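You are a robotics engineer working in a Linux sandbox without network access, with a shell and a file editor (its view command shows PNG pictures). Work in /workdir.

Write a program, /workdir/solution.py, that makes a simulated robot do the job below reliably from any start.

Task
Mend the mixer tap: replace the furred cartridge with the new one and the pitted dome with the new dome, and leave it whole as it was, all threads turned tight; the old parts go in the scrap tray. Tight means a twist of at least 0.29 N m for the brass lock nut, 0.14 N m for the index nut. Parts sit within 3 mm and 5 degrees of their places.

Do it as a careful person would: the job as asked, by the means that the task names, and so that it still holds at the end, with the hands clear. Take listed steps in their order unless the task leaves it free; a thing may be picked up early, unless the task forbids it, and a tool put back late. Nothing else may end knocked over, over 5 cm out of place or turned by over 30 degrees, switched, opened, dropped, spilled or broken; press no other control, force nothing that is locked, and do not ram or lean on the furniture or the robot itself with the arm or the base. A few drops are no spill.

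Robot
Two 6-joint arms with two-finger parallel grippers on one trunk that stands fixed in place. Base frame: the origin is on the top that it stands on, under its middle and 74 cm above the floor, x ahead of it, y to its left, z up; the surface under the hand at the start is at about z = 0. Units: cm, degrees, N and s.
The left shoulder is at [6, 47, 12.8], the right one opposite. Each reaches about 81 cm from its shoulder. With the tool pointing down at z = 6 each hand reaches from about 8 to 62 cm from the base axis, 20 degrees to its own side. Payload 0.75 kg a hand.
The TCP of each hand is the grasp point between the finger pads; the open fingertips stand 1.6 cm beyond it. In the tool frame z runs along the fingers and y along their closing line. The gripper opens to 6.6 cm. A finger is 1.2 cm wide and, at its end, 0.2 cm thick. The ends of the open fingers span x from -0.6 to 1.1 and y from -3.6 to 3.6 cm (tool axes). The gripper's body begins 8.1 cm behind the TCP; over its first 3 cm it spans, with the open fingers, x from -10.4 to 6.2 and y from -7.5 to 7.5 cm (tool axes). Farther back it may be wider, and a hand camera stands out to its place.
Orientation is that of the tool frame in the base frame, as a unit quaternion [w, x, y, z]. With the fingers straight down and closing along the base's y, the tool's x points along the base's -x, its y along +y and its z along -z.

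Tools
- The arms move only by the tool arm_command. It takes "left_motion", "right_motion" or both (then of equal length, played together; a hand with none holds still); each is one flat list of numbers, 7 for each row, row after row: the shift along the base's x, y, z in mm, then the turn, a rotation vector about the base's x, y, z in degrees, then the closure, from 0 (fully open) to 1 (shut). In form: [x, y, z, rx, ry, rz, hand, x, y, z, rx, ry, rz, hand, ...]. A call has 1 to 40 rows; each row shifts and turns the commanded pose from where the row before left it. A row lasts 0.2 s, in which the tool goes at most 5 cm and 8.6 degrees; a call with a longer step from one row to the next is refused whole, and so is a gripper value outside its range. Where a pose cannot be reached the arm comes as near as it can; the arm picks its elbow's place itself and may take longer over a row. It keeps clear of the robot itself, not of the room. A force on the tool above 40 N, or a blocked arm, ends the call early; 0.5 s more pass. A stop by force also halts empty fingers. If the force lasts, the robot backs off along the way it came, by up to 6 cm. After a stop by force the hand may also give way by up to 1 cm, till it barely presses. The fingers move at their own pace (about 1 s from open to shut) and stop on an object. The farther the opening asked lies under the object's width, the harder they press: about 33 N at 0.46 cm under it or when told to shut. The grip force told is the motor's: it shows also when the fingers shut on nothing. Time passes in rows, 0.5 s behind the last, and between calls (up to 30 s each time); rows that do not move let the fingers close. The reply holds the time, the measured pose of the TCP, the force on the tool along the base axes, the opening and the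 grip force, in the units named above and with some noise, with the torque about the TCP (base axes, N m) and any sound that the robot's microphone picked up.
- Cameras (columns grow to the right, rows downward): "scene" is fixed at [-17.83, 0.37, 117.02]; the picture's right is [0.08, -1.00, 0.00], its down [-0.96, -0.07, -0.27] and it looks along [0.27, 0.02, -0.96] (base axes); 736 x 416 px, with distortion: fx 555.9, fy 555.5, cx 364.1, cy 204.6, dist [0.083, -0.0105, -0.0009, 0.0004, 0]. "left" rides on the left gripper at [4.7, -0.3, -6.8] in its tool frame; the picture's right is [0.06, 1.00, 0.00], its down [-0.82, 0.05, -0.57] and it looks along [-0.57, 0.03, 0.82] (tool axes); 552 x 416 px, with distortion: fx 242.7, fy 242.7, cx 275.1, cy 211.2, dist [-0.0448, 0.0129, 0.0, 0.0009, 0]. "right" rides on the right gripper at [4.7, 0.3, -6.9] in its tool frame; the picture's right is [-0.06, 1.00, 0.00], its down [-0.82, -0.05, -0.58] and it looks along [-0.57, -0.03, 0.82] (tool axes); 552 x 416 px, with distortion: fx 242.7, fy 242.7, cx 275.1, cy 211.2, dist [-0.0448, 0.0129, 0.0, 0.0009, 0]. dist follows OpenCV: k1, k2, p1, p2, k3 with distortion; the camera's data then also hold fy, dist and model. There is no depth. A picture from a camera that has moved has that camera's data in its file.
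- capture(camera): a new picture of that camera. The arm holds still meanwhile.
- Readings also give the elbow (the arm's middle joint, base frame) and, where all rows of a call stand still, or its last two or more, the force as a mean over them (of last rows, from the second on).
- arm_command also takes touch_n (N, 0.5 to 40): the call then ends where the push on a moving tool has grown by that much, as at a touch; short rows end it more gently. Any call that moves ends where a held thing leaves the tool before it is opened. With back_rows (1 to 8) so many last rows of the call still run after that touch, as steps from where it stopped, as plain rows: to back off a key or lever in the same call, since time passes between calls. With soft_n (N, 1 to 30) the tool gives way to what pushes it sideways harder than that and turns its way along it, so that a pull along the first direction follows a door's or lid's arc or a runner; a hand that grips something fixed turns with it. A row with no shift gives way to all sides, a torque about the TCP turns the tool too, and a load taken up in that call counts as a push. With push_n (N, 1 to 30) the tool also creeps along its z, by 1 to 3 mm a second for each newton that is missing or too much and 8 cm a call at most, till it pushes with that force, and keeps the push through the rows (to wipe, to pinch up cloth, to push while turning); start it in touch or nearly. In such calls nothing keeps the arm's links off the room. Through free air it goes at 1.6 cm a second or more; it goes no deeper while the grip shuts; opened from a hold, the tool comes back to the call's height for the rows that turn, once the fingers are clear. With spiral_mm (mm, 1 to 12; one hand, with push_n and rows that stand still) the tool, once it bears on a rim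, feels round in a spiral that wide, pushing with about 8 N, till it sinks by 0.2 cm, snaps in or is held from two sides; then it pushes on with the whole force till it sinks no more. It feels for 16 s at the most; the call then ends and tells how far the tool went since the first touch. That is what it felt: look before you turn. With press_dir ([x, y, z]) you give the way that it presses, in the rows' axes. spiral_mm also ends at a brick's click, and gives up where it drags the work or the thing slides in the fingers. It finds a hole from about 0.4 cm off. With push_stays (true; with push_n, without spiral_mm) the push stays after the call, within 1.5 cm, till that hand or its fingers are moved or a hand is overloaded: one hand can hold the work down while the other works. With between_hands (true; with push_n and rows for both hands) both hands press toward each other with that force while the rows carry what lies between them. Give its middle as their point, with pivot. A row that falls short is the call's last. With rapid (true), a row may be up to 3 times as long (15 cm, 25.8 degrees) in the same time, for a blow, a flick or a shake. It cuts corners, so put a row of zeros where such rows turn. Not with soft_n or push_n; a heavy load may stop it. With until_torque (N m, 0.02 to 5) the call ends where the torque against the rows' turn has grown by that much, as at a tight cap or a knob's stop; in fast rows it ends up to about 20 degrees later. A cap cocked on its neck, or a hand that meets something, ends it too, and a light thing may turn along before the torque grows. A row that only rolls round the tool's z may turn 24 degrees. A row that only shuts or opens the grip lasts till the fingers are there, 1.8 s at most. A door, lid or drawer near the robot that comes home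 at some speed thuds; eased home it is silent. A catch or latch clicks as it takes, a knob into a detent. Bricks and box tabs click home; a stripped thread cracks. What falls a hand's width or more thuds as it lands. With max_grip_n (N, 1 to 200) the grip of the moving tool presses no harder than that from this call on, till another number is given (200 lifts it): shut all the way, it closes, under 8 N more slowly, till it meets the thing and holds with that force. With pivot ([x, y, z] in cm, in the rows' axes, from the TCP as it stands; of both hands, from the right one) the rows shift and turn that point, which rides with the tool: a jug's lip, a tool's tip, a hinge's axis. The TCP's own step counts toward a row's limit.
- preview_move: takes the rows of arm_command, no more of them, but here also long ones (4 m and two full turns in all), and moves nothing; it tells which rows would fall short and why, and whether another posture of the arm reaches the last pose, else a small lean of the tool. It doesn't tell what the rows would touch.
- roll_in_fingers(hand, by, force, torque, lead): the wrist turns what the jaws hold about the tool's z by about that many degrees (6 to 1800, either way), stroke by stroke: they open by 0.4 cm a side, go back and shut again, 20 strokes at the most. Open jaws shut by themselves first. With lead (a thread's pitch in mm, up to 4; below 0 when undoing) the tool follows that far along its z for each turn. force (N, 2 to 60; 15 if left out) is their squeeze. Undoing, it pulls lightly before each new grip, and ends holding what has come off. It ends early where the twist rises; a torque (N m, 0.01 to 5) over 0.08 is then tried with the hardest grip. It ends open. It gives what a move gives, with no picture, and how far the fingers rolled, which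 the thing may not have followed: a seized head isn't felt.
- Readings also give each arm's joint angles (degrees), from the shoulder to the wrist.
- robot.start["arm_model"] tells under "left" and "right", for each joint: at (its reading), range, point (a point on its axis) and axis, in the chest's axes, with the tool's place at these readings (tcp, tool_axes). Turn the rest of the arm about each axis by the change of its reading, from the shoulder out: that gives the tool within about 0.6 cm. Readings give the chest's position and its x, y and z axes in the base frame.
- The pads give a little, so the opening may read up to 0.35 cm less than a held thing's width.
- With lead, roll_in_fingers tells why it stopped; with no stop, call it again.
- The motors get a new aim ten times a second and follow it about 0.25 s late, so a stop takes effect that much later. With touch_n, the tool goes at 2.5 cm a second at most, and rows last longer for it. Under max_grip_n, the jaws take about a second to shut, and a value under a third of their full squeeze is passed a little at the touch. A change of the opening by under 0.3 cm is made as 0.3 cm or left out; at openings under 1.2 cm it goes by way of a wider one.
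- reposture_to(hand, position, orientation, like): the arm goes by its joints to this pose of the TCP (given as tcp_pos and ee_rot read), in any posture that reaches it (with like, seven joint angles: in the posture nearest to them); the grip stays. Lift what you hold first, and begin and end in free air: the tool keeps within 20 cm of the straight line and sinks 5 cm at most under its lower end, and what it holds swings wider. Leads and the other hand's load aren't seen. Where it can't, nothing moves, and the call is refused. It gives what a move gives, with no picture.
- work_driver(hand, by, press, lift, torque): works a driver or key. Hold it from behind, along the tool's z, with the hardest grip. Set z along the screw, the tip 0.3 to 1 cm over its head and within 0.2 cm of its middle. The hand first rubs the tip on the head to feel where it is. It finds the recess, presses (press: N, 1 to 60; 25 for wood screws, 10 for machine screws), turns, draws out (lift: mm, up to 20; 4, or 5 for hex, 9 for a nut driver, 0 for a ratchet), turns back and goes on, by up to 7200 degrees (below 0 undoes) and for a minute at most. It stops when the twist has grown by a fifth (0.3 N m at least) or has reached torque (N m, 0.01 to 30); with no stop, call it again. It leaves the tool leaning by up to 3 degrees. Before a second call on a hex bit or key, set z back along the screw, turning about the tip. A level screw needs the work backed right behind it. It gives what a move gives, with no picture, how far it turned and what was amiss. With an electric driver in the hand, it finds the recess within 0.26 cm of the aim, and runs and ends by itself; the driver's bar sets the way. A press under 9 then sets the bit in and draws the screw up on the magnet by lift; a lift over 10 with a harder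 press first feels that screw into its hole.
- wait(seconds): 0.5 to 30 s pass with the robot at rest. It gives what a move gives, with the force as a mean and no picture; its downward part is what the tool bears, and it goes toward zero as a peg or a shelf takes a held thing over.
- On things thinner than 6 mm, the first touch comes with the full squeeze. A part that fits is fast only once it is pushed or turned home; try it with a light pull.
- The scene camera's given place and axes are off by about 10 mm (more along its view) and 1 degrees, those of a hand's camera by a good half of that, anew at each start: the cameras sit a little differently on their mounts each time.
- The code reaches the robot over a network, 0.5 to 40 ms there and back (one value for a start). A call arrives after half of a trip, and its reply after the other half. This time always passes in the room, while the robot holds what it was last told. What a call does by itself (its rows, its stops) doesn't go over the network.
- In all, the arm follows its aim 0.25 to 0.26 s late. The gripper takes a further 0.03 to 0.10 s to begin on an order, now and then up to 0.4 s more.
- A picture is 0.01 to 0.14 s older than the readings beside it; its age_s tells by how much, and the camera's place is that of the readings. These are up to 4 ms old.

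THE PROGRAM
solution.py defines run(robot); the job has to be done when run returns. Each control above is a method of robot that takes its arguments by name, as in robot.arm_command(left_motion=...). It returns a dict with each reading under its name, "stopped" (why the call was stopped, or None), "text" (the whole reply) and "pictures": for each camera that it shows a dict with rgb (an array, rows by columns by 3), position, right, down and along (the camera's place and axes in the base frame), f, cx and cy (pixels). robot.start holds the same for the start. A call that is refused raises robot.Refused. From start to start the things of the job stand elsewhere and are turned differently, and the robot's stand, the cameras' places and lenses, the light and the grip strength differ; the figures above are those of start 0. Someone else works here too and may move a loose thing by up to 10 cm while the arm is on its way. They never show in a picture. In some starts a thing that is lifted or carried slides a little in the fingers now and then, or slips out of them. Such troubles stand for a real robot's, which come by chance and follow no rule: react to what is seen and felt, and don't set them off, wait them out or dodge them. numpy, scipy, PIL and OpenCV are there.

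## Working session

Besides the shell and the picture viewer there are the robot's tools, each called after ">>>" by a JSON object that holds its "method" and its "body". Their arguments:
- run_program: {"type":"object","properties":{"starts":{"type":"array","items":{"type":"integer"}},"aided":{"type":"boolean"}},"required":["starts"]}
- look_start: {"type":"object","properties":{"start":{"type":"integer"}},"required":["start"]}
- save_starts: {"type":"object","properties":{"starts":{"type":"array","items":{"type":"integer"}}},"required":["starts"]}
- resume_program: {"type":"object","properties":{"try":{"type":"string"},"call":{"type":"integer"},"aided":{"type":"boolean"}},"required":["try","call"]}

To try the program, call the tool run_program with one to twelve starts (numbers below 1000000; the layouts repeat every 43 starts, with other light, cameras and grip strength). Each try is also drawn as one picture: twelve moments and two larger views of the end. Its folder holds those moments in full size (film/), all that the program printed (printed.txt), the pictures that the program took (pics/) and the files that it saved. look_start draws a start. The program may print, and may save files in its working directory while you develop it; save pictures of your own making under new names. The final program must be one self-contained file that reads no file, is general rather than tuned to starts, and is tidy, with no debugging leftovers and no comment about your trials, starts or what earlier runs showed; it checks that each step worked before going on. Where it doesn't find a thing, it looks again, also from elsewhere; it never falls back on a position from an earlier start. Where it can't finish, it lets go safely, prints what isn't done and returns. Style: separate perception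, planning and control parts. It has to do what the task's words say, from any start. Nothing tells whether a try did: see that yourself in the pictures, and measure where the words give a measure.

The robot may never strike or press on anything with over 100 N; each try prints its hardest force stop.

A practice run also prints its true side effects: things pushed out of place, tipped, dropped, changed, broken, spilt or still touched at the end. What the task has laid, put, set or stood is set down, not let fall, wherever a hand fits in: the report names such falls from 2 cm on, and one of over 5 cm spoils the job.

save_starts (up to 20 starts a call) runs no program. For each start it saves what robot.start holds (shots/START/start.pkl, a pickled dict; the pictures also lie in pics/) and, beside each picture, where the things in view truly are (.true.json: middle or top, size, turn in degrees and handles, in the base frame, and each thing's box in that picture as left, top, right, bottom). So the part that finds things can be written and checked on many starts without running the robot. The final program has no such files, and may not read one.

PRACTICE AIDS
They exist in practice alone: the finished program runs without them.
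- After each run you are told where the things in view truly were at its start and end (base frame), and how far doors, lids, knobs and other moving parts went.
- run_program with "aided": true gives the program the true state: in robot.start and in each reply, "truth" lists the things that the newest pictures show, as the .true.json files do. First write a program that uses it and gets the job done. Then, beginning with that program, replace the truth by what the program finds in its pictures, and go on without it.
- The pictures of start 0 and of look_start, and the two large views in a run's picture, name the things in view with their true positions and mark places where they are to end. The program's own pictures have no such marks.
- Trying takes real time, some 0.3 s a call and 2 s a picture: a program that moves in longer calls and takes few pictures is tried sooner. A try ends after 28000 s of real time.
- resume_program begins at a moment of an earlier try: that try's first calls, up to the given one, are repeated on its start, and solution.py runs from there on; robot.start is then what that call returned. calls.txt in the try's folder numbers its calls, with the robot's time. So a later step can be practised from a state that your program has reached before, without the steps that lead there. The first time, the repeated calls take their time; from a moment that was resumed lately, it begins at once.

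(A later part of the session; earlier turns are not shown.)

```bash
cd /workdir/dev && cat p0_geometry.py p1_see.py
```

```text
"""Mend the mixer tap: new cartridge, new dome, threads tight, old parts in the scrap tray.

Lengths are in cm and angles in degrees. The file has four parts: geometry, perception,
planning and control; the job itself is at the end.
"""
import itertools
from collections import namedtuple

import cv2
import numpy as np
from scipy.optimize import least_squares
from scipy.spatial import cKDTree
from scipy.spatial.transform import Rotation


class Trouble(Exception):
    """A step did not work."""


# ======================================================================================
# Geometry
# ======================================================================================

UP = np.array([0.0, 0.0, 1.0])
FINGERS_DOWN = np.diag([-1.0, 1.0, -1.0])
MAX_OPENING = 6.6


def turn(rotvec):
    """Rotation matrix of a rotation vector in degrees."""
    return cv2.Rodrigues(np.radians(np.asarray(rotvec, float)))[0]


def rotvec_of(matrix):
    return Rotation.from_matrix(matrix).as_rotvec(degrees=True)


def unit(vector):
    return vector / np.linalg.norm(vector, axis=-1, keepdims=True)


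def wrap(angle):
    return (angle + 180.0) % 360.0 - 180.0


def heading(vector):
    return float(np.degrees(np.arctan2(vector[1], vector[0])))


def level(angle):
    """Level unit vector with this heading."""
    return np.array([np.cos(np.radians(angle)), np.sin(np.radians(angle)), 0.0])


def at_height(point, z):
    return np.array([point[0], point[1], z], float)


def nearest_rotation(matrix):
    u, _, vt = np.linalg.svd(matrix)
    return u @ vt


class Pose(namedtuple("Pose", "p R")):
    """A frame: its origin and its axes (columns)."""

    def __matmul__(self, other):
        return Pose(self.p + self.R @ other.p, self.R @ other.R)

    def inverse(self):
        return Pose(-self.R.T @ self.p, self.R.T)

    def to_world(self, points):
        return np.asarray(points, float) @ self.R.T + self.p

    def to_local(self, points):
        return (np.asarray(points, float) - self.p) @ self.R

    def shifted(self, shift):
        return Pose(self.p + shift, self.R)


def hand_pose(point, yaw, pitch=0.0):
    """Fingers down, the camera looking toward `yaw`; `pitch` swings the fingers that way."""
    return Pose(np.array(point, float), turn(UP * yaw) @ turn([0, -pitch, 0]) @ FINGERS_DOWN)


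def leans(pose):
    """Whether a part at this pose is clearly off the upright."""
    return pose.R[2, 2] < np.cos(np.radians(5.0))


def yaw_of(pose):
    return heading(pose.R[:, 1]) - 90.0


class Chain:
    """Kinematics of one arm, from the robot's own description; both arms count their angles alike."""

    JOINTS = [0, 1, 3, 4, 5, 6]
    STRAIGHT_ELBOW, BENT_ELBOW, STRAIGHT_WRIST = 14.0, 26.0, 12.0

    def __init__(self, start, side):
        self.side = side
        model = start["arm_model"][side]
        chest = np.array(start["chest position"], float)
        mirror = np.sign(model["axis"][0][2])
        self.signs = np.array([mirror, 1, 1, mirror, 1, mirror])
        self.zero = np.array(model["at"])[self.JOINTS] * self.signs
        self.limits = np.sort(np.array(model["range"])[self.JOINTS] * self.signs[:, None])
        self.points = np.array(model["point"])[self.JOINTS] + chest
        self.axes = unit(np.array(model["axis"])[self.JOINTS]) * self.signs[:, None]
        across = unit(np.cross(self.axes[5], model["tool_axes"][0]))
        tcp = self.points[5] + self.axes[5] * (self.axes[5] @ (model["tcp"] + chest - self.points[5]))
        self.tool = Pose(tcp, np.c_[np.cross(across, self.axes[5]), across, self.axes[5]])
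        self.shoulder = self.points[1]

    def links(self, q):
        """The tool's pose, and a point on and the direction of each joint's axis."""
        frame, points, axes = Pose(np.zeros(3), np.eye(3)), [], []
        for point, axis, angle in zip(self.points, self.axes, q - self.zero):
            points.append(frame.to_world(point))
            axes.append(frame.R @ axis)
            rotation = turn(axis * angle)
            frame = frame @ Pose(point - rotation @ point, rotation)
        return frame @ self.tool, np.array(points), np.array(axes)

    def forward(self, q):
        return self.links(q)[0]

    def inverse(self, goal, seed):
        """Joint angles near `seed` that put the tool at `goal`, or None."""
        q, lever = np.array(seed, float), 20.0
        for _ in range(40):
            pose, points, axes = self.links(q)
            error = np.r_[goal.p - pose.p, np.radians(rotvec_of(goal.R @ pose.R.T)) * lever]
            if np.linalg.norm(error) < 1e-3:
                return q
            jacobian = np.r_[np.cross(axes, pose.p - points).T, axes.T * lever]
            step = np.degrees(np.linalg.solve(jacobian.T @ jacobian + 0.05 * np.eye(6), jacobian.T @ error))
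            q += step * min(1.0, 20.0 / np.abs(step).max())
        return None

    def joints_in(self, reply):
        """The joint readings of a reply, refined by its finer reading of the tool's place."""
        q = np.array(reply[self.side + "_joint angles"])[self.JOINTS] * self.signs
        pose, points, axes = self.links(q)
        jacobian = np.radians(np.cross(axes, pose.p - points).T)
        gap = np.array(reply[self.side + "_tcp_pos"]) - pose.p
        return q + jacobian.T @ np.linalg.solve(jacobian @ jacobian.T + 0.02 * np.eye(3), gap)


class Lens:
    def __init__(self, picture):
        self.matrix = np.array([[picture["f"], 0, picture["cx"]],
                                [0, picture.get("fy", picture["f"]), picture["cy"]], [0, 0, 1.0]])
        self.dist = np.array(picture.get("dist", np.zeros(5)), float)
        self.f = float(picture["f"])

    def project(self, points):
        """Pixels of points given in the camera's frame."""
        depth = np.maximum(points[..., 2], 0.3)
        x, y = points[..., 0] / depth, points[..., 1] / depth
        k1, k2, p1, p2, k3 = self.dist
        r2 = np.minimum(x * x + y * y, 3.0)
        gain = 1 + r2 * (k1 + r2 * (k2 + r2 * k3))
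        u = x * gain + 2 * p1 * x * y + p2 * (r2 + 2 * x * x)
        v = y * gain + p1 * (r2 + 2 * y * y) + 2 * p2 * x * y
        return np.stack([u * self.matrix[0, 0] + self.matrix[0, 2], v * self.matrix[1, 1] + self.matrix[1, 2]], -1)

    def rays(self, pixels):
        flat = cv2.undistortPoints(np.array(pixels, float).reshape(-1, 1, 2), self.matrix, self.dist).reshape(-1, 2)
        return np.c_[flat, np.ones(len(flat))]


def given_pose(picture):
    axes = np.array([picture["right"], picture["down"], picture["along"]], float).T
    return Pose(np.array(picture["position"], float), nearest_rotation(axes))


class ArmModel:
    """An arm with the errors of its joint readings and of its camera's mount put right."""

    def __init__(self, start, side):
        self.chain = Chain(start, side)
        picture = start["pictures"][side]
        self.lens = Lens(picture)
        self.given_mount = self.chain.forward(self.chain.joints_in(start)).inverse() @ given_pose(picture)
        self.errors = np.zeros(12)

    @property
    def offsets(self):
        return self.errors[:6]

    def mount(self, errors=None):
        errors = self.errors if errors is None else errors
        return Pose(self.given_mount.p + errors[6:9], self.given_mount.R @ turn(errors[9:12]))

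    def tool(self, q, errors=None):
        return self.chain.forward(q + (self.errors if errors is None else errors)[:6])

    def camera(self, q, errors=None):
        return self.tool(q, errors) @ self.mount(errors)

    def allows(self, q):
        low, high = self.chain.limits.T
        bent = q[2] >= Chain.STRAIGHT_ELBOW and q[4] >= Chain.STRAIGHT_WRIST
        return bent and bool(np.all((q > low + 2) & (q < high - 1.5)))

    def joints_for(self, goal):
        """The joint readings at which the tool is at `goal`, or None."""
        swing = heading(goal.p - self.chain.shoulder)
        q = self.chain.inverse(goal, [swing, 15, 75, 0, 85, wrap(swing - yaw_of(goal))])
        if q is None:
            return None
        q = wrap(q - self.offsets)
        return q if self.allows(q) else None

    def reaching(self, pose, bend=0.0):
        """`pose` with the fingers swung outward as far as it takes to reach it, or None.

        If that can be done, the elbow is to be bent by at least `bend` there."""
        axis = level(heading(pose.p - self.chain.shoulder) - 90)
        reached = None
        for lean in range(0, 51, 5):
            option = Pose(pose.p, turn(axis * lean) @ pose.R)
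            q = self.joints_for(option)
            if q is not None and q[2] >= bend:
                return option
            if q is not None:
                reached = reached or option
        return reached

    def line(self, q, goal, step):
        """Joint readings along the straight way from `q` to `goal`, or None."""
        end = self.joints_for(goal)
        if end is None:
            return None
        first, last = (self.tool(np.r_[joints[:5], 0.0]) for joints in (q, end))
        swing = rotvec_of(last.R @ first.R.T)
        count = int(max(np.linalg.norm(last.p - first.p) / step, (np.linalg.norm(swing) + abs(end[5] - q[5])) / 7.5)) + 1
        path, seed = [], np.r_[q[:5], 0.0] + self.offsets
        for share in np.arange(1, count + 1) / count:
            seed = self.chain.inverse(Pose(first.p + (last.p - first.p) * share, turn(swing * share) @ first.R), seed)
            if seed is None:
                return None
            path.append(np.r_[(seed - self.offsets)[:5], q[5] + (end[5] - q[5]) * share])
        low, high = self.chain.limits.T
        smooth = np.abs(np.diff([q, *path, end], axis=0)).max() < 30
        return path if smooth and np.all((low < path) & (path < high)) else None


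# ======================================================================================
# Perception
# ======================================================================================


def ramp(values, low, high):
    return np.clip((values - low) / (high - low), 0.0, 1.0)


def sample(image, pixels):
    """The image at these pixels, interpolated; 0 outside it. An image of bytes reads from 0 to 1."""
    flat = np.asarray(pixels, np.float32).reshape(-1, 2)
    width = 1024
    padded = np.resize(flat, (-(-max(len(flat), 1) // width) * width, 2)).reshape(-1, width, 2)
    values = cv2.remap(image, padded, None, cv2.INTER_LINEAR, borderMode=cv2.BORDER_CONSTANT, borderValue=0)
    values = values.reshape(-1, *image.shape[2:])[:len(flat)].reshape(*np.shape(pixels)[:-1], *image.shape[2:])
    return values / np.float32(255) if image.dtype == np.uint8 else values


def square_grid(reach, step):
    side = np.arange(-int(reach / step), int(reach / step) + 1) * step
    return np.stack(np.meshgrid(side, side), -1)


def level_grid(reach, step):
    return np.pad(square_grid(reach, step), ((0, 0), (0, 0), (0, 1)))


class View:
    """A picture with its camera: colours relative to the wooden top, and the run of its edges."""

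    def __init__(self, rgb, lens, camera, covered=(), joints=None):
        self.lens, self.camera, self.joints = lens, camera, joints
        self.rgb = cv2.GaussianBlur(np.ascontiguousarray(rgb, np.uint8), (0, 0), 0.7)
        mask = np.full(rgb.shape[:2], 255, np.uint8)
        for polygon in covered:
            cv2.fillPoly(mask, [np.round(polygon).astype(np.int32)], 0)
        self.open = cv2.erode(mask, np.ones((7, 7), np.uint8), borderValue=0)
        tone = np.log(self.rgb + np.float32(8))
        self.paints = self._paints(tone)
        dx, dy = (cv2.Sobel(tone, cv2.CV_32F, *order, scale=1 / 8) for order in ((1, 0), (0, 1)))
        run = np.stack([(dx * dx - dy * dy).mean(2), (2 * dx * dy).mean(2), (dx * dx + dy * dy).mean(2)], -1)
        run = cv2.GaussianBlur(run, (0, 0), 0.7)
        self.grain = run[..., :2] / (run[..., 2:] + 0.05 ** 2) * (self.open[..., None] > 0)

    def _paints(self, tone):
        blue, green = tone[..., 2] - tone[..., 0], tone[..., 1] - tone[..., 0]
        wood = (blue > -1.1) & (blue < -0.45) & (np.abs(green - 0.38 * blue) < 0.1) & (self.open > 0)
        wood_blue, wood_green = (np.median(blue[wood]), np.median(green[wood])) if wood.sum() > 500 else (-0.73, -0.28)
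        self.blueness = cool = blue - wood_blue
        tint = green - wood_green - 0.42 * cool
        paints = {
            "wood": ramp(np.abs(cool), 0.33, 0.23) * ramp(np.abs(tint), 0.10, 0.05),
            "grey": ramp(cool, 0.18, 0.33) * ramp(cool, 1.05, 0.85) * ramp(np.abs(tint), 0.16, 0.10),
            "blue": ramp(cool, 0.8, 1.05) * ramp(tint, -0.25, -0.12),
            "red": ramp(tint, -0.12, -0.25),
            "green": ramp(tint, 0.04, 0.11) * ramp(cool, 0.12, 0.3) * ramp(cool, 1.1, 0.9),
            "brass": ramp(tint, 0.05, 0.12) * ramp(cool, 0.2, 0.0),
        }
        light = tone.mean(2)
        paints["white"] = paints["grey"] * ramp(light - np.median(light[wood] if wood.any() else light), -0.2, 0.0)
        return {name: (paint * self.open).astype(np.uint8) for name, paint in paints.items()}

    def pixels(self, points):
        local = self.camera.to_local(points)
        return np.where(local[..., 2:] > 1.0, self.lens.project(local), -1e4)

    def on_level(self, pixels, z):
        """Where the rays through these pixels meet the level z."""
        rays = self.lens.rays(pixels) @ self.camera.R.T
        return self.camera.p + rays * ((z - self.camera.p[2]) / np.minimum(rays[:, 2], -1e-3))[:, None]

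    def shows(self, paint, points):
        return sample(self.paints[paint], self.pixels(points))

    def sees(self, points):
        return sample(self.open, self.pixels(points))

    def edges_near(self, pixels, normals, reach):
        """The strongest edge across each normal: its place, and whether there is one."""
        steps = np.arange(-reach - 0.75, reach + 0.76, 0.25)
        colours = sample(self.rgb, pixels[:, None] + normals[:, None] * steps[:, None])
        contrast = np.linalg.norm(colours[:, 6:] - colours[:, :-6], axis=2)
        contrast = cv2.GaussianBlur(contrast, (5, 1), 0)
        best = contrast.argmax(1)
        found = (best > 0) & (best < contrast.shape[1] - 1) & (contrast.max(1) > 0.035) & (sample(self.open, pixels) > 0.9)
        return pixels + normals * steps[3:-3][best][:, None], found


class Shape:
    """A turned part standing on z = 0. A row of its profile, from the foot to the top's middle,
    is (radius, height, whether a rim shows there, the paint up to the next row). `bars` are
    further straight edges."""

    SPACING = 0.2

    def __init__(self, profile, bars=()):
        corners = np.array([row[:2] for row in profile], float)
        self.radii, self.heights = corners.T
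        self.radius, self.height = self.radii.max(), self.heights.max()
        self.face = self.heights[self.radii > 0.5 * self.radius].max()
        self.bars = np.array(bars, float)
        self.size = max(self.height, 2 * self.radius)
        self.angle_step = min(45.0 / self.size, 10.0)  # fine enough for a search
< truncated lines 357-563 >
....edges_near(pixels, normals, reach)
            pairs.append((view, points[found], edges[found], normals[found]))
        x = least_squares(misfit, x, x_scale=np.minimum(spread, [0.3, 0.3, 0.3, 3, 3, 3]), max_nfev=12).x
    return moved(x)


def colour_seeds(view, shape, near, reach, count):
    """Places around `near`, on its level, where the part's colours stand out from their surroundings."""
    places = level_grid(reach, 0.25 * shape.radius) + near.p
    shown = view.sees(places + near.R[:, 2] * shape.face) > 0
    turned = Pose(np.zeros(3), near.R)
    around = turned.to_world([level(a) * 1.6 * shape.radius + UP * shape.face for a in range(0, 360, 30)])
    contrast = np.zeros(places.shape[:2], np.float32)
    for paint, (points, _) in shape.patches.items():
        points = turned.to_world(points[::len(points) // 40 + 1])
        scores = [paint_share(view, paint, some + points) - 0.6 * paint_share(view, paint, some + around)
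                  for some in np.array_split(places[shown][:, None], shown.sum() // 2000 + 1)]
        contrast[shown] += np.concatenate(scores) / len(shape.patches)
    peaks = np.argwhere((contrast >= cv2.dilate(contrast, np.ones((5, 5), np.uint8))) & (contrast > 0.15))
    peaks = sorted(map(tuple, peaks), key=lambda peak: -contrast[peak])[:count]
    return [Pose(places[peak], near.R) for peak in peaks]


def find(view, shape, near, reach, depth=0.3, count=6):
    """Sightings of a part within `reach` of the pose `near` and `depth` of its level, the best first."""
    sightings = []
    for seed in colour_seeds(view, shape, near, reach, count):
        pose = align(view, shape, seed, 0.3 * shape.radius, depth)
        if len(shape.bars):
            pose = spin([view], shape, pose)
        spread = [3, 3, depth / 2, 0, 0, 10 if len(shape.bars) else 0]
        pose = refine([view], shape, pose, Pose(seed.p, pose.R), spread)
        sightings.append(Sighting(pose, judge(view, shape, pose)))
    return sorted(sightings, key=lambda sighting: -sighting.score)


def find_held(view, shape, expected):
    """A sighting of the held part, in a frame at the fingers whose x is level and whose y is their closing line.

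    The part may have slid across that line or tipped about it."""
    slides = np.array([(x, 0, z) for x in np.arange(-1.2, 1.21, 0.1) for z in np.arange(-1.8, 1.0, 0.14)])
    swivel = 10 if len(shape.bars) else 0
    options = []
    for tilt in (0, 4, -4, 9, -9, 15, -15):
        pose = Pose(np.zeros(3), turn([0, tilt, 0])) @ Pose(expected.p * [1, 0, 1], expected.R)
        for _ in range(2 if swivel else 1):
            points, _, normals = drawn(view, shape, pose)
            matches = edge_match(view, view.pixels(pose.to_world(points) + slides[:, None]), normals)
            pose = pose.shifted(slides[matches.argmax()])
            if swivel:
                pose = spin([view], shape, pose, 15.0)
        pose = refine([view], shape, pose, pose, [1, 0.1, 1, 0.5, 1.5, swivel])
        options.append((Sighting(pose, judge(view, shape, pose)), abs(tilt)))
    return max(options, key=lambda option: option[0].score - 0.006 * option[1])[0]


def find_on_tap(view, shape, seat, rise):
    """The best sighting of a part on the tap's axis, at most `rise` above its seat."""
    poses = [seat.shifted(UP * z) for z in np.arange(0.0, rise + 0.01, 0.3)]
    if len(shape.bars):
        poses = [spin([view], shape, pose, 9.0) for pose in poses]
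    poses = sorted(poses, key=lambda pose: -judge(view, shape, pose))[:4]
    fits = [refine([view], shape, pose, pose, [0.08, 0.08, 0.3, 0, 0, 5 if len(shape.bars) else 0]) for pose in poses]
    return max((Sighting(pose, judge(view, shape, pose)) for pose in fits), key=lambda sighting: sighting.score)


def best_fit(views, shape, poses, shifts, spread):
    """The best sighting in all views together, from trying each of these poses with each of these shifts."""
    options = []
    for pose in poses:
        matches = 0.0
        for view in views:
            points, _, normals = (some[::3] for some in drawn(view, shape, pose))
            matches += edge_match(view, view.pixels(pose.to_world(points) + shifts[:, None]), normals)
        options.append((matches.max(), pose.shifted(shifts[matches.argmax()])))
    sightings = []
    for _, pose in sorted(options, key=lambda option: -option[0])[:6]:
        pose = spin(views, shape, pose) if len(shape.bars) else pose
        for _ in range(2):
            pose = refine(views, shape, pose, pose, spread)
        sightings.append(Sighting(pose, np.mean([judge(view, shape, pose) for view in views])))
    return max(sightings, key=lambda sighting: sighting.score)


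def find_leaning(views, shape, seat, rise):
    """The best sighting of a part that may lean on the tap, at most `rise` above its seat."""
    step = shape.angle_step
    tilts = [(x, y, 0) for x, y in square_grid(5 * step, step).reshape(-1, 2) if np.hypot(x, y) < 5.1 * step]
    shifts = np.vstack([level_grid(1.0, 0.2).reshape(-1, 3) + UP * z for z in np.arange(0, rise, 0.2)])
    return best_fit(views, shape, [Pose(seat.p, turn(tilt) @ seat.R) for tilt in tilts], shifts,
                    [0.5, 0.5, 0.5, step, step, 5 if len(shape.bars) else 0])


def find_fallen(views, shape, spot):
    """The pose of a round part that covers `spot`, upright, on its side or upside down; or None."""
    shifts = level_grid(shape.size / 2 + 0.6, 0.2).reshape(-1, 3)
    sightings = []
    for tip in (0, 90, 180):
        yaws = np.arange(0, 360, shape.angle_step) if tip == 90 else [0]
        poses = [resting(shape, spot, turn(UP * yaw) @ turn([0, tip, 0])) for yaw in yaws]
        sightings.append(best_fit(views, shape, poses, shifts, [0.5, 0.5, 0.2, 0, 0, 5 if tip == 90 else 0]))
    best = max(sightings, key=lambda sighting: sighting.score + (0.0 if leans(sighting.pose) else 0.1))
    return best.pose if best.score > 0.52 / np.sqrt(shape.size) else None  # a short outline may match by chance


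def find_covered(views, vacant, height):
    """The middles of the patches among the `vacant` places where all views show something at this height."""
    step = 0.3
    low, high = vacant.min(0), vacant.max(0)
    places = level_grid((high - low).max() / 2, step) + at_height((low + high) / 2, height)
    seen = np.sum([view.sees(places) > 0.9 for view in views], 0) >= 2
    free = np.max([view.shows(paint, places) for view in views for paint in ("wood", "red")], 0) > 0.5
    covered = seen & ~free & (cKDTree(vacant[:, :2]).query(places[..., :2])[0] < 0.75)
    count, labels = cv2.connectedComponents(covered.astype(np.uint8))
    patches = [places[labels == label] for label in range(1, count)]
    return [patch.mean(0) for patch in patches if len(patch) * step ** 2 > 0.5]


def spot_is_bare(view, shape, pose):
    grid = level_grid(shape.radius + 1.5, 0.4)
    disc = grid[np.linalg.norm(grid, axis=2) < shape.radius + 1.5]
    return paint_share(view, "wood", pose.to_world(disc)) > 0.93


def find_tray(views, near, reach):
    """The red tray's pose, or None unless the pictures show all of its rim."""
    step = 0.25
    places = level_grid(reach, step) + at_height(near, TRAY_RIM)
    red, wood = (np.max([view.shows(paint, places) for view in views], 0) > 0.5 for paint in ("red", "wood"))
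    unseen = np.max([view.sees(places) for view in views], 0) < 0.5
    count, labels, stats, _ = cv2.connectedComponentsWithStats(cv2.dilate((red & ~wood).astype(np.uint8), None))
    if count < 2:
        return None
    tray = (labels == 1 + stats[1:, cv2.CC_STAT_AREA].argmax()) & red & ~wood
    centre, sides, angle = cv2.minAreaRect(places[tray][:, :2].astype(np.float32))
    cut_off = cv2.dilate(tray.astype(np.uint8), None)[unseen].sum() * step > 12
    if cut_off or min(sides) < 2 * TRAY_HALF - 0.5 or max(sides) > 2 * TRAY_HALF + 4:
        return None
    return standing((*centre, 0), angle + (90 if sides[1] > sides[0] else 0))


def finger_shadows(lens, mount, opening):
    """The two parts of a hand camera's picture that the fingers cover."""
    shadows = []
    for side in (1, -1):
        corners = np.array([[-2.7, 0.6, -5.4], [-0.1, 0, 1.6], [0.9, 0, 1.6], [0.9, 0.2, 1.55], [1.85, 2.3, -3.2]])
        pixels = lens.project(mount.to_local((corners + [0, opening / 2, 0]) * [1, side, 1]))
        heel = pixels[1] + unit(pixels[0] - pixels[1]) * 900
        shadows.append(np.vstack([heel, pixels[1:], pixels[-1] + [[side * 25, -22], [side * 900, -60], [side * 900, 900]]]))
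    return shadows


class Calibration:
    """Finds an arm's errors, and the tap's place, from pictures of the fingers and of the tap."""

    FINGER_EDGES = [([0.886, 0.198, 1.54], [1.83, 2.285, -3.2], np.linspace(0.03, 0.7, 14), 1),
                    ([0.856, 0.007, 1.596], [-0.074, -0.007, 1.565], np.linspace(0.25, 0.75, 5), -1),
                    ([-0.097, -0.006, 1.608], [-2.647, 0.709, -5.373], np.linspace(0.02, 0.9, 16), -1)]
    SCREWS = np.array([[x, y, BOARD_HEIGHT] for x in (3.4, -3.4) for y in (6.6, -6.6)])
    SPREAD = np.array([1.5, 1, 1, 3, 2, 3, 0.6, 0.5, 0.6, 0.4, 0.4, 0.4])

    def __init__(self, model):
        self.model = model
        self.finger_marks, self.marks = None, []
        self.tap, self.tap_guess, self.tap_spread = np.zeros(3), np.zeros(3), np.ones(3)

    def expect_tap(self, pose, spread, yaw_spread):
        self.tap = np.r_[pose.p[:2], heading(pose.R[:, 0])]
        self.tap_guess, self.tap_spread = self.tap.copy(), np.array([spread, spread, yaw_spread])

    def tap_pose(self, tap=None):
        x, y, yaw = self.tap if tap is None else tap
        return standing((x, y, 0), yaw)

    def _finger_outline(self, mount, opening):
        """Pixels along the fingers' edges, and the outward normals there."""
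        points, runs = [], []
        for side, (first, last, shares, outward) in itertools.product((1, -1), self.FINGER_EDGES):
            run = np.subtract(last, first)
            points.append((first + run * shares[:, None] + [0, opening / 2, 0]) * [1, side, 1])
            runs.append(np.tile(run * [1, side, 1] * side * outward * 1e-3, (len(shares), 1)))
        points, runs = np.vstack(points), np.vstack(runs)
        pixels = self.model.lens.project(mount.to_local(points))
        along = unit(self.model.lens.project(mount.to_local(points + runs)) - pixels)
        return pixels, along[:, ::-1] * [1, -1]

    def fit_fingers(self, rgb, opening):
        """Place the camera on the hand by the fingers' edges; returns the share of them that fits."""
        grey = cv2.GaussianBlur(rgb.astype(np.float32).mean(2), (0, 0), 0.7)
        tone, mount = np.log(grey + 15), self.model.given_mount

        def contrast(shift):
            pixels, normals = self._finger_outline(mount.shifted(shift), opening)
            return np.clip(sample(tone, pixels + 4 * normals) - sample(tone, pixels - 4 * normals), -0.2, 0.7).mean()

        shifts = itertools.product(np.linspace(-1.8, 1.8, 19), np.linspace(-1.4, 1.4, 15), np.linspace(-2, 2, 11))
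        self.model.errors[6:] = np.r_[max(shifts, key=contrast), 0, 0, 0]
        for reach in (9, 4, 2):
            pixels, normals = self._finger_outline(self.model.mount(), opening)
            across = pixels[:, None] + normals[:, None] * np.arange(-reach, reach + 0.01, 0.1)[:, None]
            rise = sample(grey, across + normals[:, None]) - sample(grey, across - normals[:, None])
            best = rise.argmax(1)
            inside = np.all((pixels > 12) & (pixels < np.array(grey.shape[::-1]) - 12), axis=1)
            found = (best > 0) & (best < rise.shape[1] - 1) & (rise.max(1) > 15) & inside
            self.finger_marks = (opening, across[np.arange(len(best)), best], normals, found)
            self.solve()
        return float(np.sum(np.abs(self._finger_misfit(self.model.errors)) < 1.0) / inside.sum())

    def _finger_misfit(self, errors):
        opening, edges, normals, found = self.finger_marks
        return ((self._finger_outline(self.model.mount(errors), opening)[0] - edges) * normals).sum(1)[found]

    def _mark_misfit(self, errors, tap):
        gaps = [self.model.lens.project(self.model.camera(joints, errors).to_local(self.tap_pose(tap).to_world(points))) - pixels
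                for joints, points, pixels in self.marks]
        return np.vstack([np.zeros((0, 2)), *gaps])

    def solve(self):
        def misfit(x):
            return np.r_[x[:12] / self.SPREAD, (x[12:] - self.tap_guess) / self.tap_spread,
                         self._finger_misfit(x[:12]), 2 * self._mark_misfit(x[:12], x[12:]).ravel()]

        x = least_squares(misfit, np.r_[self.model.errors, self.tap], loss="soft_l1", f_scale=1.5, max_nfev=25).x
        self.model.errors, self.tap = x[:12], x[12:]

    def _screws_in(self, view, reach):
        """The board's screws that show near their expected places: points of the tap, and pixels."""
        blobs = cv2.GaussianBlur(view.blueness, (0, 0), 1.4) - cv2.GaussianBlur(view.blueness, (0, 0), 4)
        around = 8 * np.array([level(a)[:2] for a in range(0, 360, 30)])
        marks = []
        for point, pixel in zip(self.SCREWS, view.pixels(self.tap_pose().to_world(self.SCREWS))):
            window = np.round(pixel) + square_grid(reach, 1.0).reshape(-1, 2)
            peak = window[sample(blobs, window).argmax()]
            top, sides = sample(blobs, peak[None])[0], sample(blobs, peak + np.array([[[-1, 0], [1, 0]], [[0, -1], [0, 1]]]))
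            if top > max(0.08, sides.max()) and sample(view.paints["wood"], peak + around).min() > 0.4:
                marks.append((point, peak + (sides[:, 0] - sides[:, 1]) / (2 * (sides.sum(1) - 2 * top))))
        return marks

    def fit_tap(self, views, shape, height, reach, screws):
        """Fit to the tap's topmost part, whose foot is at `height`, and to the screws within so many pixels."""
        self.marks = []
        for view in views:
            view.camera = self.model.camera(view.joints)
            marks = self._screws_in(view, screws) if screws else []
            for seen in find(view, shape, self.tap_pose().shifted(UP * height), reach, depth=0.6 * reach, count=2)[:1]:
                if seen.score > 0.25:
                    marks.append((UP * (height + shape.face), view.pixels(seen.pose.to_world(UP * shape.face))))
            if marks:
                self.marks.append((view.joints, *map(np.array, zip(*marks))))
        self.solve()
        for view in views:
            view.camera = self.model.camera(view.joints)

    def quality(self):
        """How many marks fit to within a pixel."""
        return int(np.sum(np.linalg.norm(self._mark_misfit(self.model.errors, self.tap), axis=1) < 1.0))

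    def swing(self, angle):
        """Turn the whole calibrated frame about the shoulder, which pictures of the tap leave open."""
        pivot = at_height(self.model.chain.shoulder, 0)
        self.model.errors[0] += angle
        self.tap = np.r_[(turn(UP * angle) @ (self.tap_pose().p - pivot) + pivot)[:2], self.tap[2] + angle]
```

```bash
cd /workdir/dev && sed -n 100,320p p1_see.py
```

```text
        corners = np.array([row[:2] for row in profile], float)
        self.radii, self.heights = corners.T
        self.radius, self.height = self.radii.max(), self.heights.max()
        self.face = self.heights[self.radii > 0.5 * self.radius].max()
        self.bars = np.array(bars, float)
        self.size = max(self.height, 2 * self.radius)
        self.angle_step = min(45.0 / self.size, 10.0)  # fine enough for a search
        steps = np.diff(corners, axis=0)
        normals = np.vstack([[0, -1], unit(steps[:, ::-1] * [1, -1]), [0, 1]])
        self.rings = [(self._ring(r, z, self.SPACING), rim, normals[k:k + 2]) for k, (r, z, rim, _) in enumerate(profile) if r > 0]
        self.walls = np.array([(*point, -step[0] / step[1]) for corner, step in zip(corners, steps) if step[1] > 0.3
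                               for point in self._along(corner, step, self.SPACING)])
        patches = {}
        for corner, step, normal, (_, _, _, paint) in zip(corners, steps, normals[1:], profile):
            for r, z in self._along(corner, step, 0.3 * self.radius) if paint else ():
                ring = self._ring(r, z, 0.3 * self.radius)
                patches.setdefault(paint, []).append(np.c_[ring, unit(ring * [1, 1, 0]) * normal[0] + UP * normal[1]])
        self.patches = {paint: np.hsplit(np.vstack(rings), 2) for paint, rings in patches.items()}

    @staticmethod
    def _along(first, step, spacing):
        count = int(np.linalg.norm(step) / spacing) + 1
        return first + step * (np.arange(count)[:, None] + 0.5) / count

    @staticmethod
    def _ring(radius, z, spacing):
        count = max(8, int(2 * np.pi * radius / spacing))
        angles = 2 * np.pi * (np.arange(count) + 0.5) / count
        return np.c_[radius * np.cos(angles), radius * np.sin(angles), np.full(count, z)]

    def in_sight(self, points, eye):
        """Which of these points of the part it doesn't hide itself."""
        way = points[:, None] + unit(eye - points)[:, None] * np.geomspace(0.1, 8, 14)[:, None]
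        outer = np.interp(way[..., 2], self.heights + np.arange(len(self.heights)) * 1e-6, self.radii, 0, 0)
        return ~(np.linalg.norm(way[..., :2], axis=2) < outer - 0.03).any(1)

    def painted(self, eye):
        """For each paint that faces `eye`, the points that show it."""
        painted = {}
        for paint, (points, normals) in self.patches.items():
            shown = self.in_sight(points, eye) & ((unit(eye - points) * normals).sum(1) > 0.4)
            if shown.mean() > 0.2:
                painted[paint] = points[shown]
        return painted

    def outline(self, eye):
        """Points of the edges that show from `eye`, and the edges' directions there."""
        points, runs = [], []
        for ring, rim, normals in self.rings:
            sight = eye - ring
            facing = np.c_[(sight[:, :2] * unit(ring[:, :2])).sum(1), sight[:, 2]] @ normals.T > 0
            points.append(ring[rim | (facing[:, 0] != facing[:, 1])])
            runs.append(np.cross(UP, points[-1]))
        r, z, slope = self.walls.T
        cosine = (r + slope * (z - eye[2])) / max(np.linalg.norm(eye[:2]), 1e-3)
        grazed = np.abs(cosine) < 1
        for side in (1, -1):
            angle = np.arctan2(eye[1], eye[0]) + side * np.arccos(cosine[grazed])
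            outward = np.c_[np.cos(angle), np.sin(angle)]
            points.append(np.c_[outward * r[grazed, None], z[grazed]])
            runs.append(np.cross(np.c_[outward, slope[grazed]], points[-1] - eye))
        for first, last in self.bars:
            points.append(self._along(first, last - first, self.SPACING))
            runs.append(np.tile(last - first, (len(points[-1]), 1)))
        points, runs = np.vstack(points), unit(np.vstack(runs))
        shown = self.in_sight(points, eye)
        return points[shown], runs[shown]


def shoulder(radius, height, rounding, paint, steps=3):
    """Profile rows of a rounded edge, from the wall to just short of the top face."""
    return [(radius - rounding * (1 - np.cos(a)), height - rounding * (1 - np.sin(a)), False, paint)
            for a in np.arange(steps) * np.pi / 2 / steps]


def dome_shape(wall, top):
    return Shape([(2.55, 0, True, None), (2.78, 0, True, wall), *shoulder(2.78, 4.4, 1.2, top, 5),
                  (1.58, 4.4, False, top), (1.3, 4.4, True, None)])


def cartridge_shape(head, stem):
    return Shape([(1.75, 0, True, None), (1.75, 2.85, bool(head), head), (1.75, 5.05, False, head), (1.6, 5.2, False, head),
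                  (1.2, 5.2, False, head), (1.2, 6.3, False, head), (1.1, 6.4, False, head), (0.46, 6.4, True, stem),
                  (0.46, 8.3, False, stem), (0.22, 8.45, False, stem), (0.22, 10.0, False, None)])


class Part:
    """A part of the tap: how high its foot sits on the tap, and where and how wide it is gripped."""

    def __init__(self, name, shape, seat, grip, width):
        self.name, self.shape, self.seat, self.grip, self.width = name, shape, seat, grip, width
        self.opening = min(MAX_OPENING, width + 1.7)


INDEX_NUT = Part("index nut", Shape([
    (0.3, 0, True, None), (1.2, 0, True, None), *shoulder(1.2, 1.6, 0.3, None, 2), (0.9, 1.6, True, "red"),
    (0.65, 1.6, True, None), (0.48, 1.6, True, "blue"), (0, 1.6, False, None)]), seat=19.7, grip=2.0, width=2.3)
LEVER = Part("lever", Shape([
    (2.18, 0, True, None), *shoulder(2.18, 2.4, 0.4, None, 2), (1.85, 2.4, True, "grey"), (0.3, 2.4, True, None)],
    bars=[[(2.5, y, 2.1), (9, y, 3.3)] for y in (1, -1)]), seat=17.3, grip=2.0, width=4.34)
LOCK_NUT = Part("lock nut", Shape([
    (2.0, 0, True, None), (2.36, 0, True, None), (2.36, 3.3, True, "brass"), (1.35, 3.3, True, None)]),
    seat=13.0, grip=2.7, width=4.7)
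OLD_DOME = Part("pitted dome", dome_shape("green", "green"), seat=12.9, grip=3.0, width=5.35)
NEW_DOME = Part("new dome", dome_shape(None, "grey"), seat=12.9, grip=3.0, width=5.35)
OLD_CARTRIDGE = Part("furred cartridge", cartridge_shape(None, "brass"), seat=10.6, grip=5.5, width=3.37)
NEW_CARTRIDGE = Part("new cartridge", cartridge_shape("blue", None), seat=10.6, grip=5.5, width=3.37)
TAP_BODY = Shape([(2.7, 0, False, None), (2.7, 12.9, True, None), (2.0, 12.9, False, "brass"), (2.0, 13.9, True, "brass"),
                  (1.8, 13.9, True, None)])
MAST_FOOT = Shape([(5.1, 0, True, "grey"), (5.1, 4.2, True, "grey"), (4.5, 4.2, False, None), (3.6, 4.2, False, None),
                   (3.6, 7.0, False, None)])
MAST_PLACE = np.array([-0.2, 0.0, 0.0])
BOARD_HEIGHT, BOARD_HALF, SPOUT_HEADING = 4.3, np.array([4.5, 7.8]), 120.0
TRAY_FLOOR, TRAY_RIM, TRAY_HALF = 0.4, 2.5, 6.2

Sighting = namedtuple("Sighting", "pose score")


def standing(point, yaw=0.0):
    return Pose(np.array(point, float), turn(UP * yaw))


def resting(shape, spot, attitude):
    """The pose of a part that rests on an end or on its side, with its middle over `spot`."""
    axis = attitude[:, 2]
    height = shape.radius if abs(axis[2]) < 0.5 else shape.height / 2
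    return Pose(spot + UP * height - axis * shape.height / 2, attitude)


def drawn(view, shape, pose):
    """The part's outline at `pose`: points in its own frame, their pixels and the normals there."""
    points, runs = shape.outline(pose.to_local(view.camera.p))
    pixels = view.pixels(pose.to_world(points))
    along = view.pixels(pose.to_world(points + 0.01 * runs)) - pixels
    along /= np.linalg.norm(along, axis=1, keepdims=True) + 1e-9
    return points, pixels, np.c_[along[:, 1], -along[:, 0]]


def edge_match(view, pixels, normals):
    """How well the picture's edges run along an outline; leading axes of `pixels` are hypotheses."""
    doubled = np.c_[normals[:, 0] ** 2 - normals[:, 1] ** 2, 2 * normals[:, 0] * normals[:, 1]]
    seen = np.maximum(sample(view.open, pixels).sum(-1), 0.6 * len(normals) + 1)
    return (sample(view.grain, pixels) * doubled).sum((-1, -2)) / seen


def paint_share(view, paint, points):
    """How much of these points shows the paint; leading axes of `points` are hypotheses."""
    pixels = view.pixels(points)
    seen = np.maximum(sample(view.open, pixels).sum(-1), 0.6 * points.shape[-2] + 1e-3)
    return sample(view.paints[paint], pixels).sum(-1) / seen


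def judge(view, shape, pose):
    """From 0 to 1: how well both the outline and the colours of the part show at `pose`."""
    painted = shape.painted(pose.to_local(view.camera.p))
    colour = min((paint_share(view, paint, pose.to_world(points)) for paint, points in painted.items()), default=1.0)
    return float(max(edge_match(view, *drawn(view, shape, pose)[1:]), 0.0) * ramp(colour, 0.1, 0.55))


def align(view, shape, pose, reach, depth):
    """Shift the part across the line of sight, and by up to `depth` along it, to the best match."""
    _, pixels, normals = drawn(view, shape, pose)
    middle = view.camera.to_local(pose.to_world(UP * shape.face))
    centre, distance = view.lens.project(middle), np.linalg.norm(middle)
    reach *= view.lens.f / max(middle[2], 3.0)
    shifts = square_grid(reach + 1.5, max(1.2, reach / 12)).reshape(-1, 2)
    steps = min(int(depth / distance / 0.035), 10)
    best = (-1.0, 1.0, np.zeros(2))
    for scale in 1 + 0.035 * np.arange(-steps, steps + 1):
        scores = edge_match(view, centre + (pixels - centre) / scale + shifts[:, None], normals)
        if scores.max() > best[0]:
            best = (scores.max(), scale, shifts[scores.argmax()])
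    moved = unit(view.lens.rays(centre + best[2])[0]) * distance * best[1]
    return pose.shifted(view.camera.R @ (moved - middle))


def spin(views, shape, pose, reach=180.0):
    """Turn the part about its own axis to where its bars match best."""
    poses = [Pose(pose.p, pose.R @ turn(UP * angle)) for angle in np.arange(-reach, reach, 1.5)]
    points = np.vstack([np.linspace(first, last, 20) for first, last in shape.bars])
    runs = np.repeat(shape.bars[:, 1] - shape.bars[:, 0], 20, axis=0)
    inside = np.linspace(*shape.bars.mean(0), 20)

    def match(view, turned):
        pixels = view.pixels(turned.to_world(points))
        along = view.pixels(turned.to_world(points + 1e-3 * runs)) - pixels
        normals = along[:, ::-1] * [1, -1] / (np.linalg.norm(along, axis=1, keepdims=True) + 1e-9)
        return edge_match(view, pixels, normals) + paint_share(view, "grey", turned.to_world(inside))

    return max(poses, key=lambda turned: sum(match(view, turned) for view in views))


def refine(views, shape, pose, prior, spread):
    """Fit the outline to the edges. `spread`: how far the place and the turn may lie from `prior`."""
    spread = np.maximum(np.asarray(spread, float), 1e-3)
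    middle = UP * shape.face

    def moved(x):
        rotation = turn(x[3:]) @ pose.R
        return Pose(pose.to_world(middle) + x[:3] - rotation @ middle, rotation)

    def misfit(x):
        now = moved(x)
        gaps = np.concatenate([((view.pixels(now.to_world(points)) - edges) * normals).sum(1)
                               for view, points, edges, normals in pairs])
        stray = np.r_[now.to_world(middle) - prior.to_world(middle), rotvec_of(now.R @ prior.R.T)] / spread
        return np.r_[np.sign(gaps) * np.sqrt(np.log1p((gaps / 0.7) ** 2)) * 0.7, stray]

    x = np.zeros(6)
    for reach in (3.0, 2.0, 1.5):
        pairs = []
        for view in views:
            points, pixels, normals = drawn(view, shape, moved(x))
            edges, found = view.edges_near(pixels, normals, reach)
            pairs.append((view, points[found], edges[found], normals[found]))
        x = least_squares(misfit, x, x_scale=np.minimum(spread, [0.3, 0.3, 0.3, 3, 3, 3]), max_nfev=12).x
    return moved(x)


def colour_seeds(view, shape, near, reach, count):
    """Places around `near`, on its level, where the part's colours stand out from their surroundings."""
```

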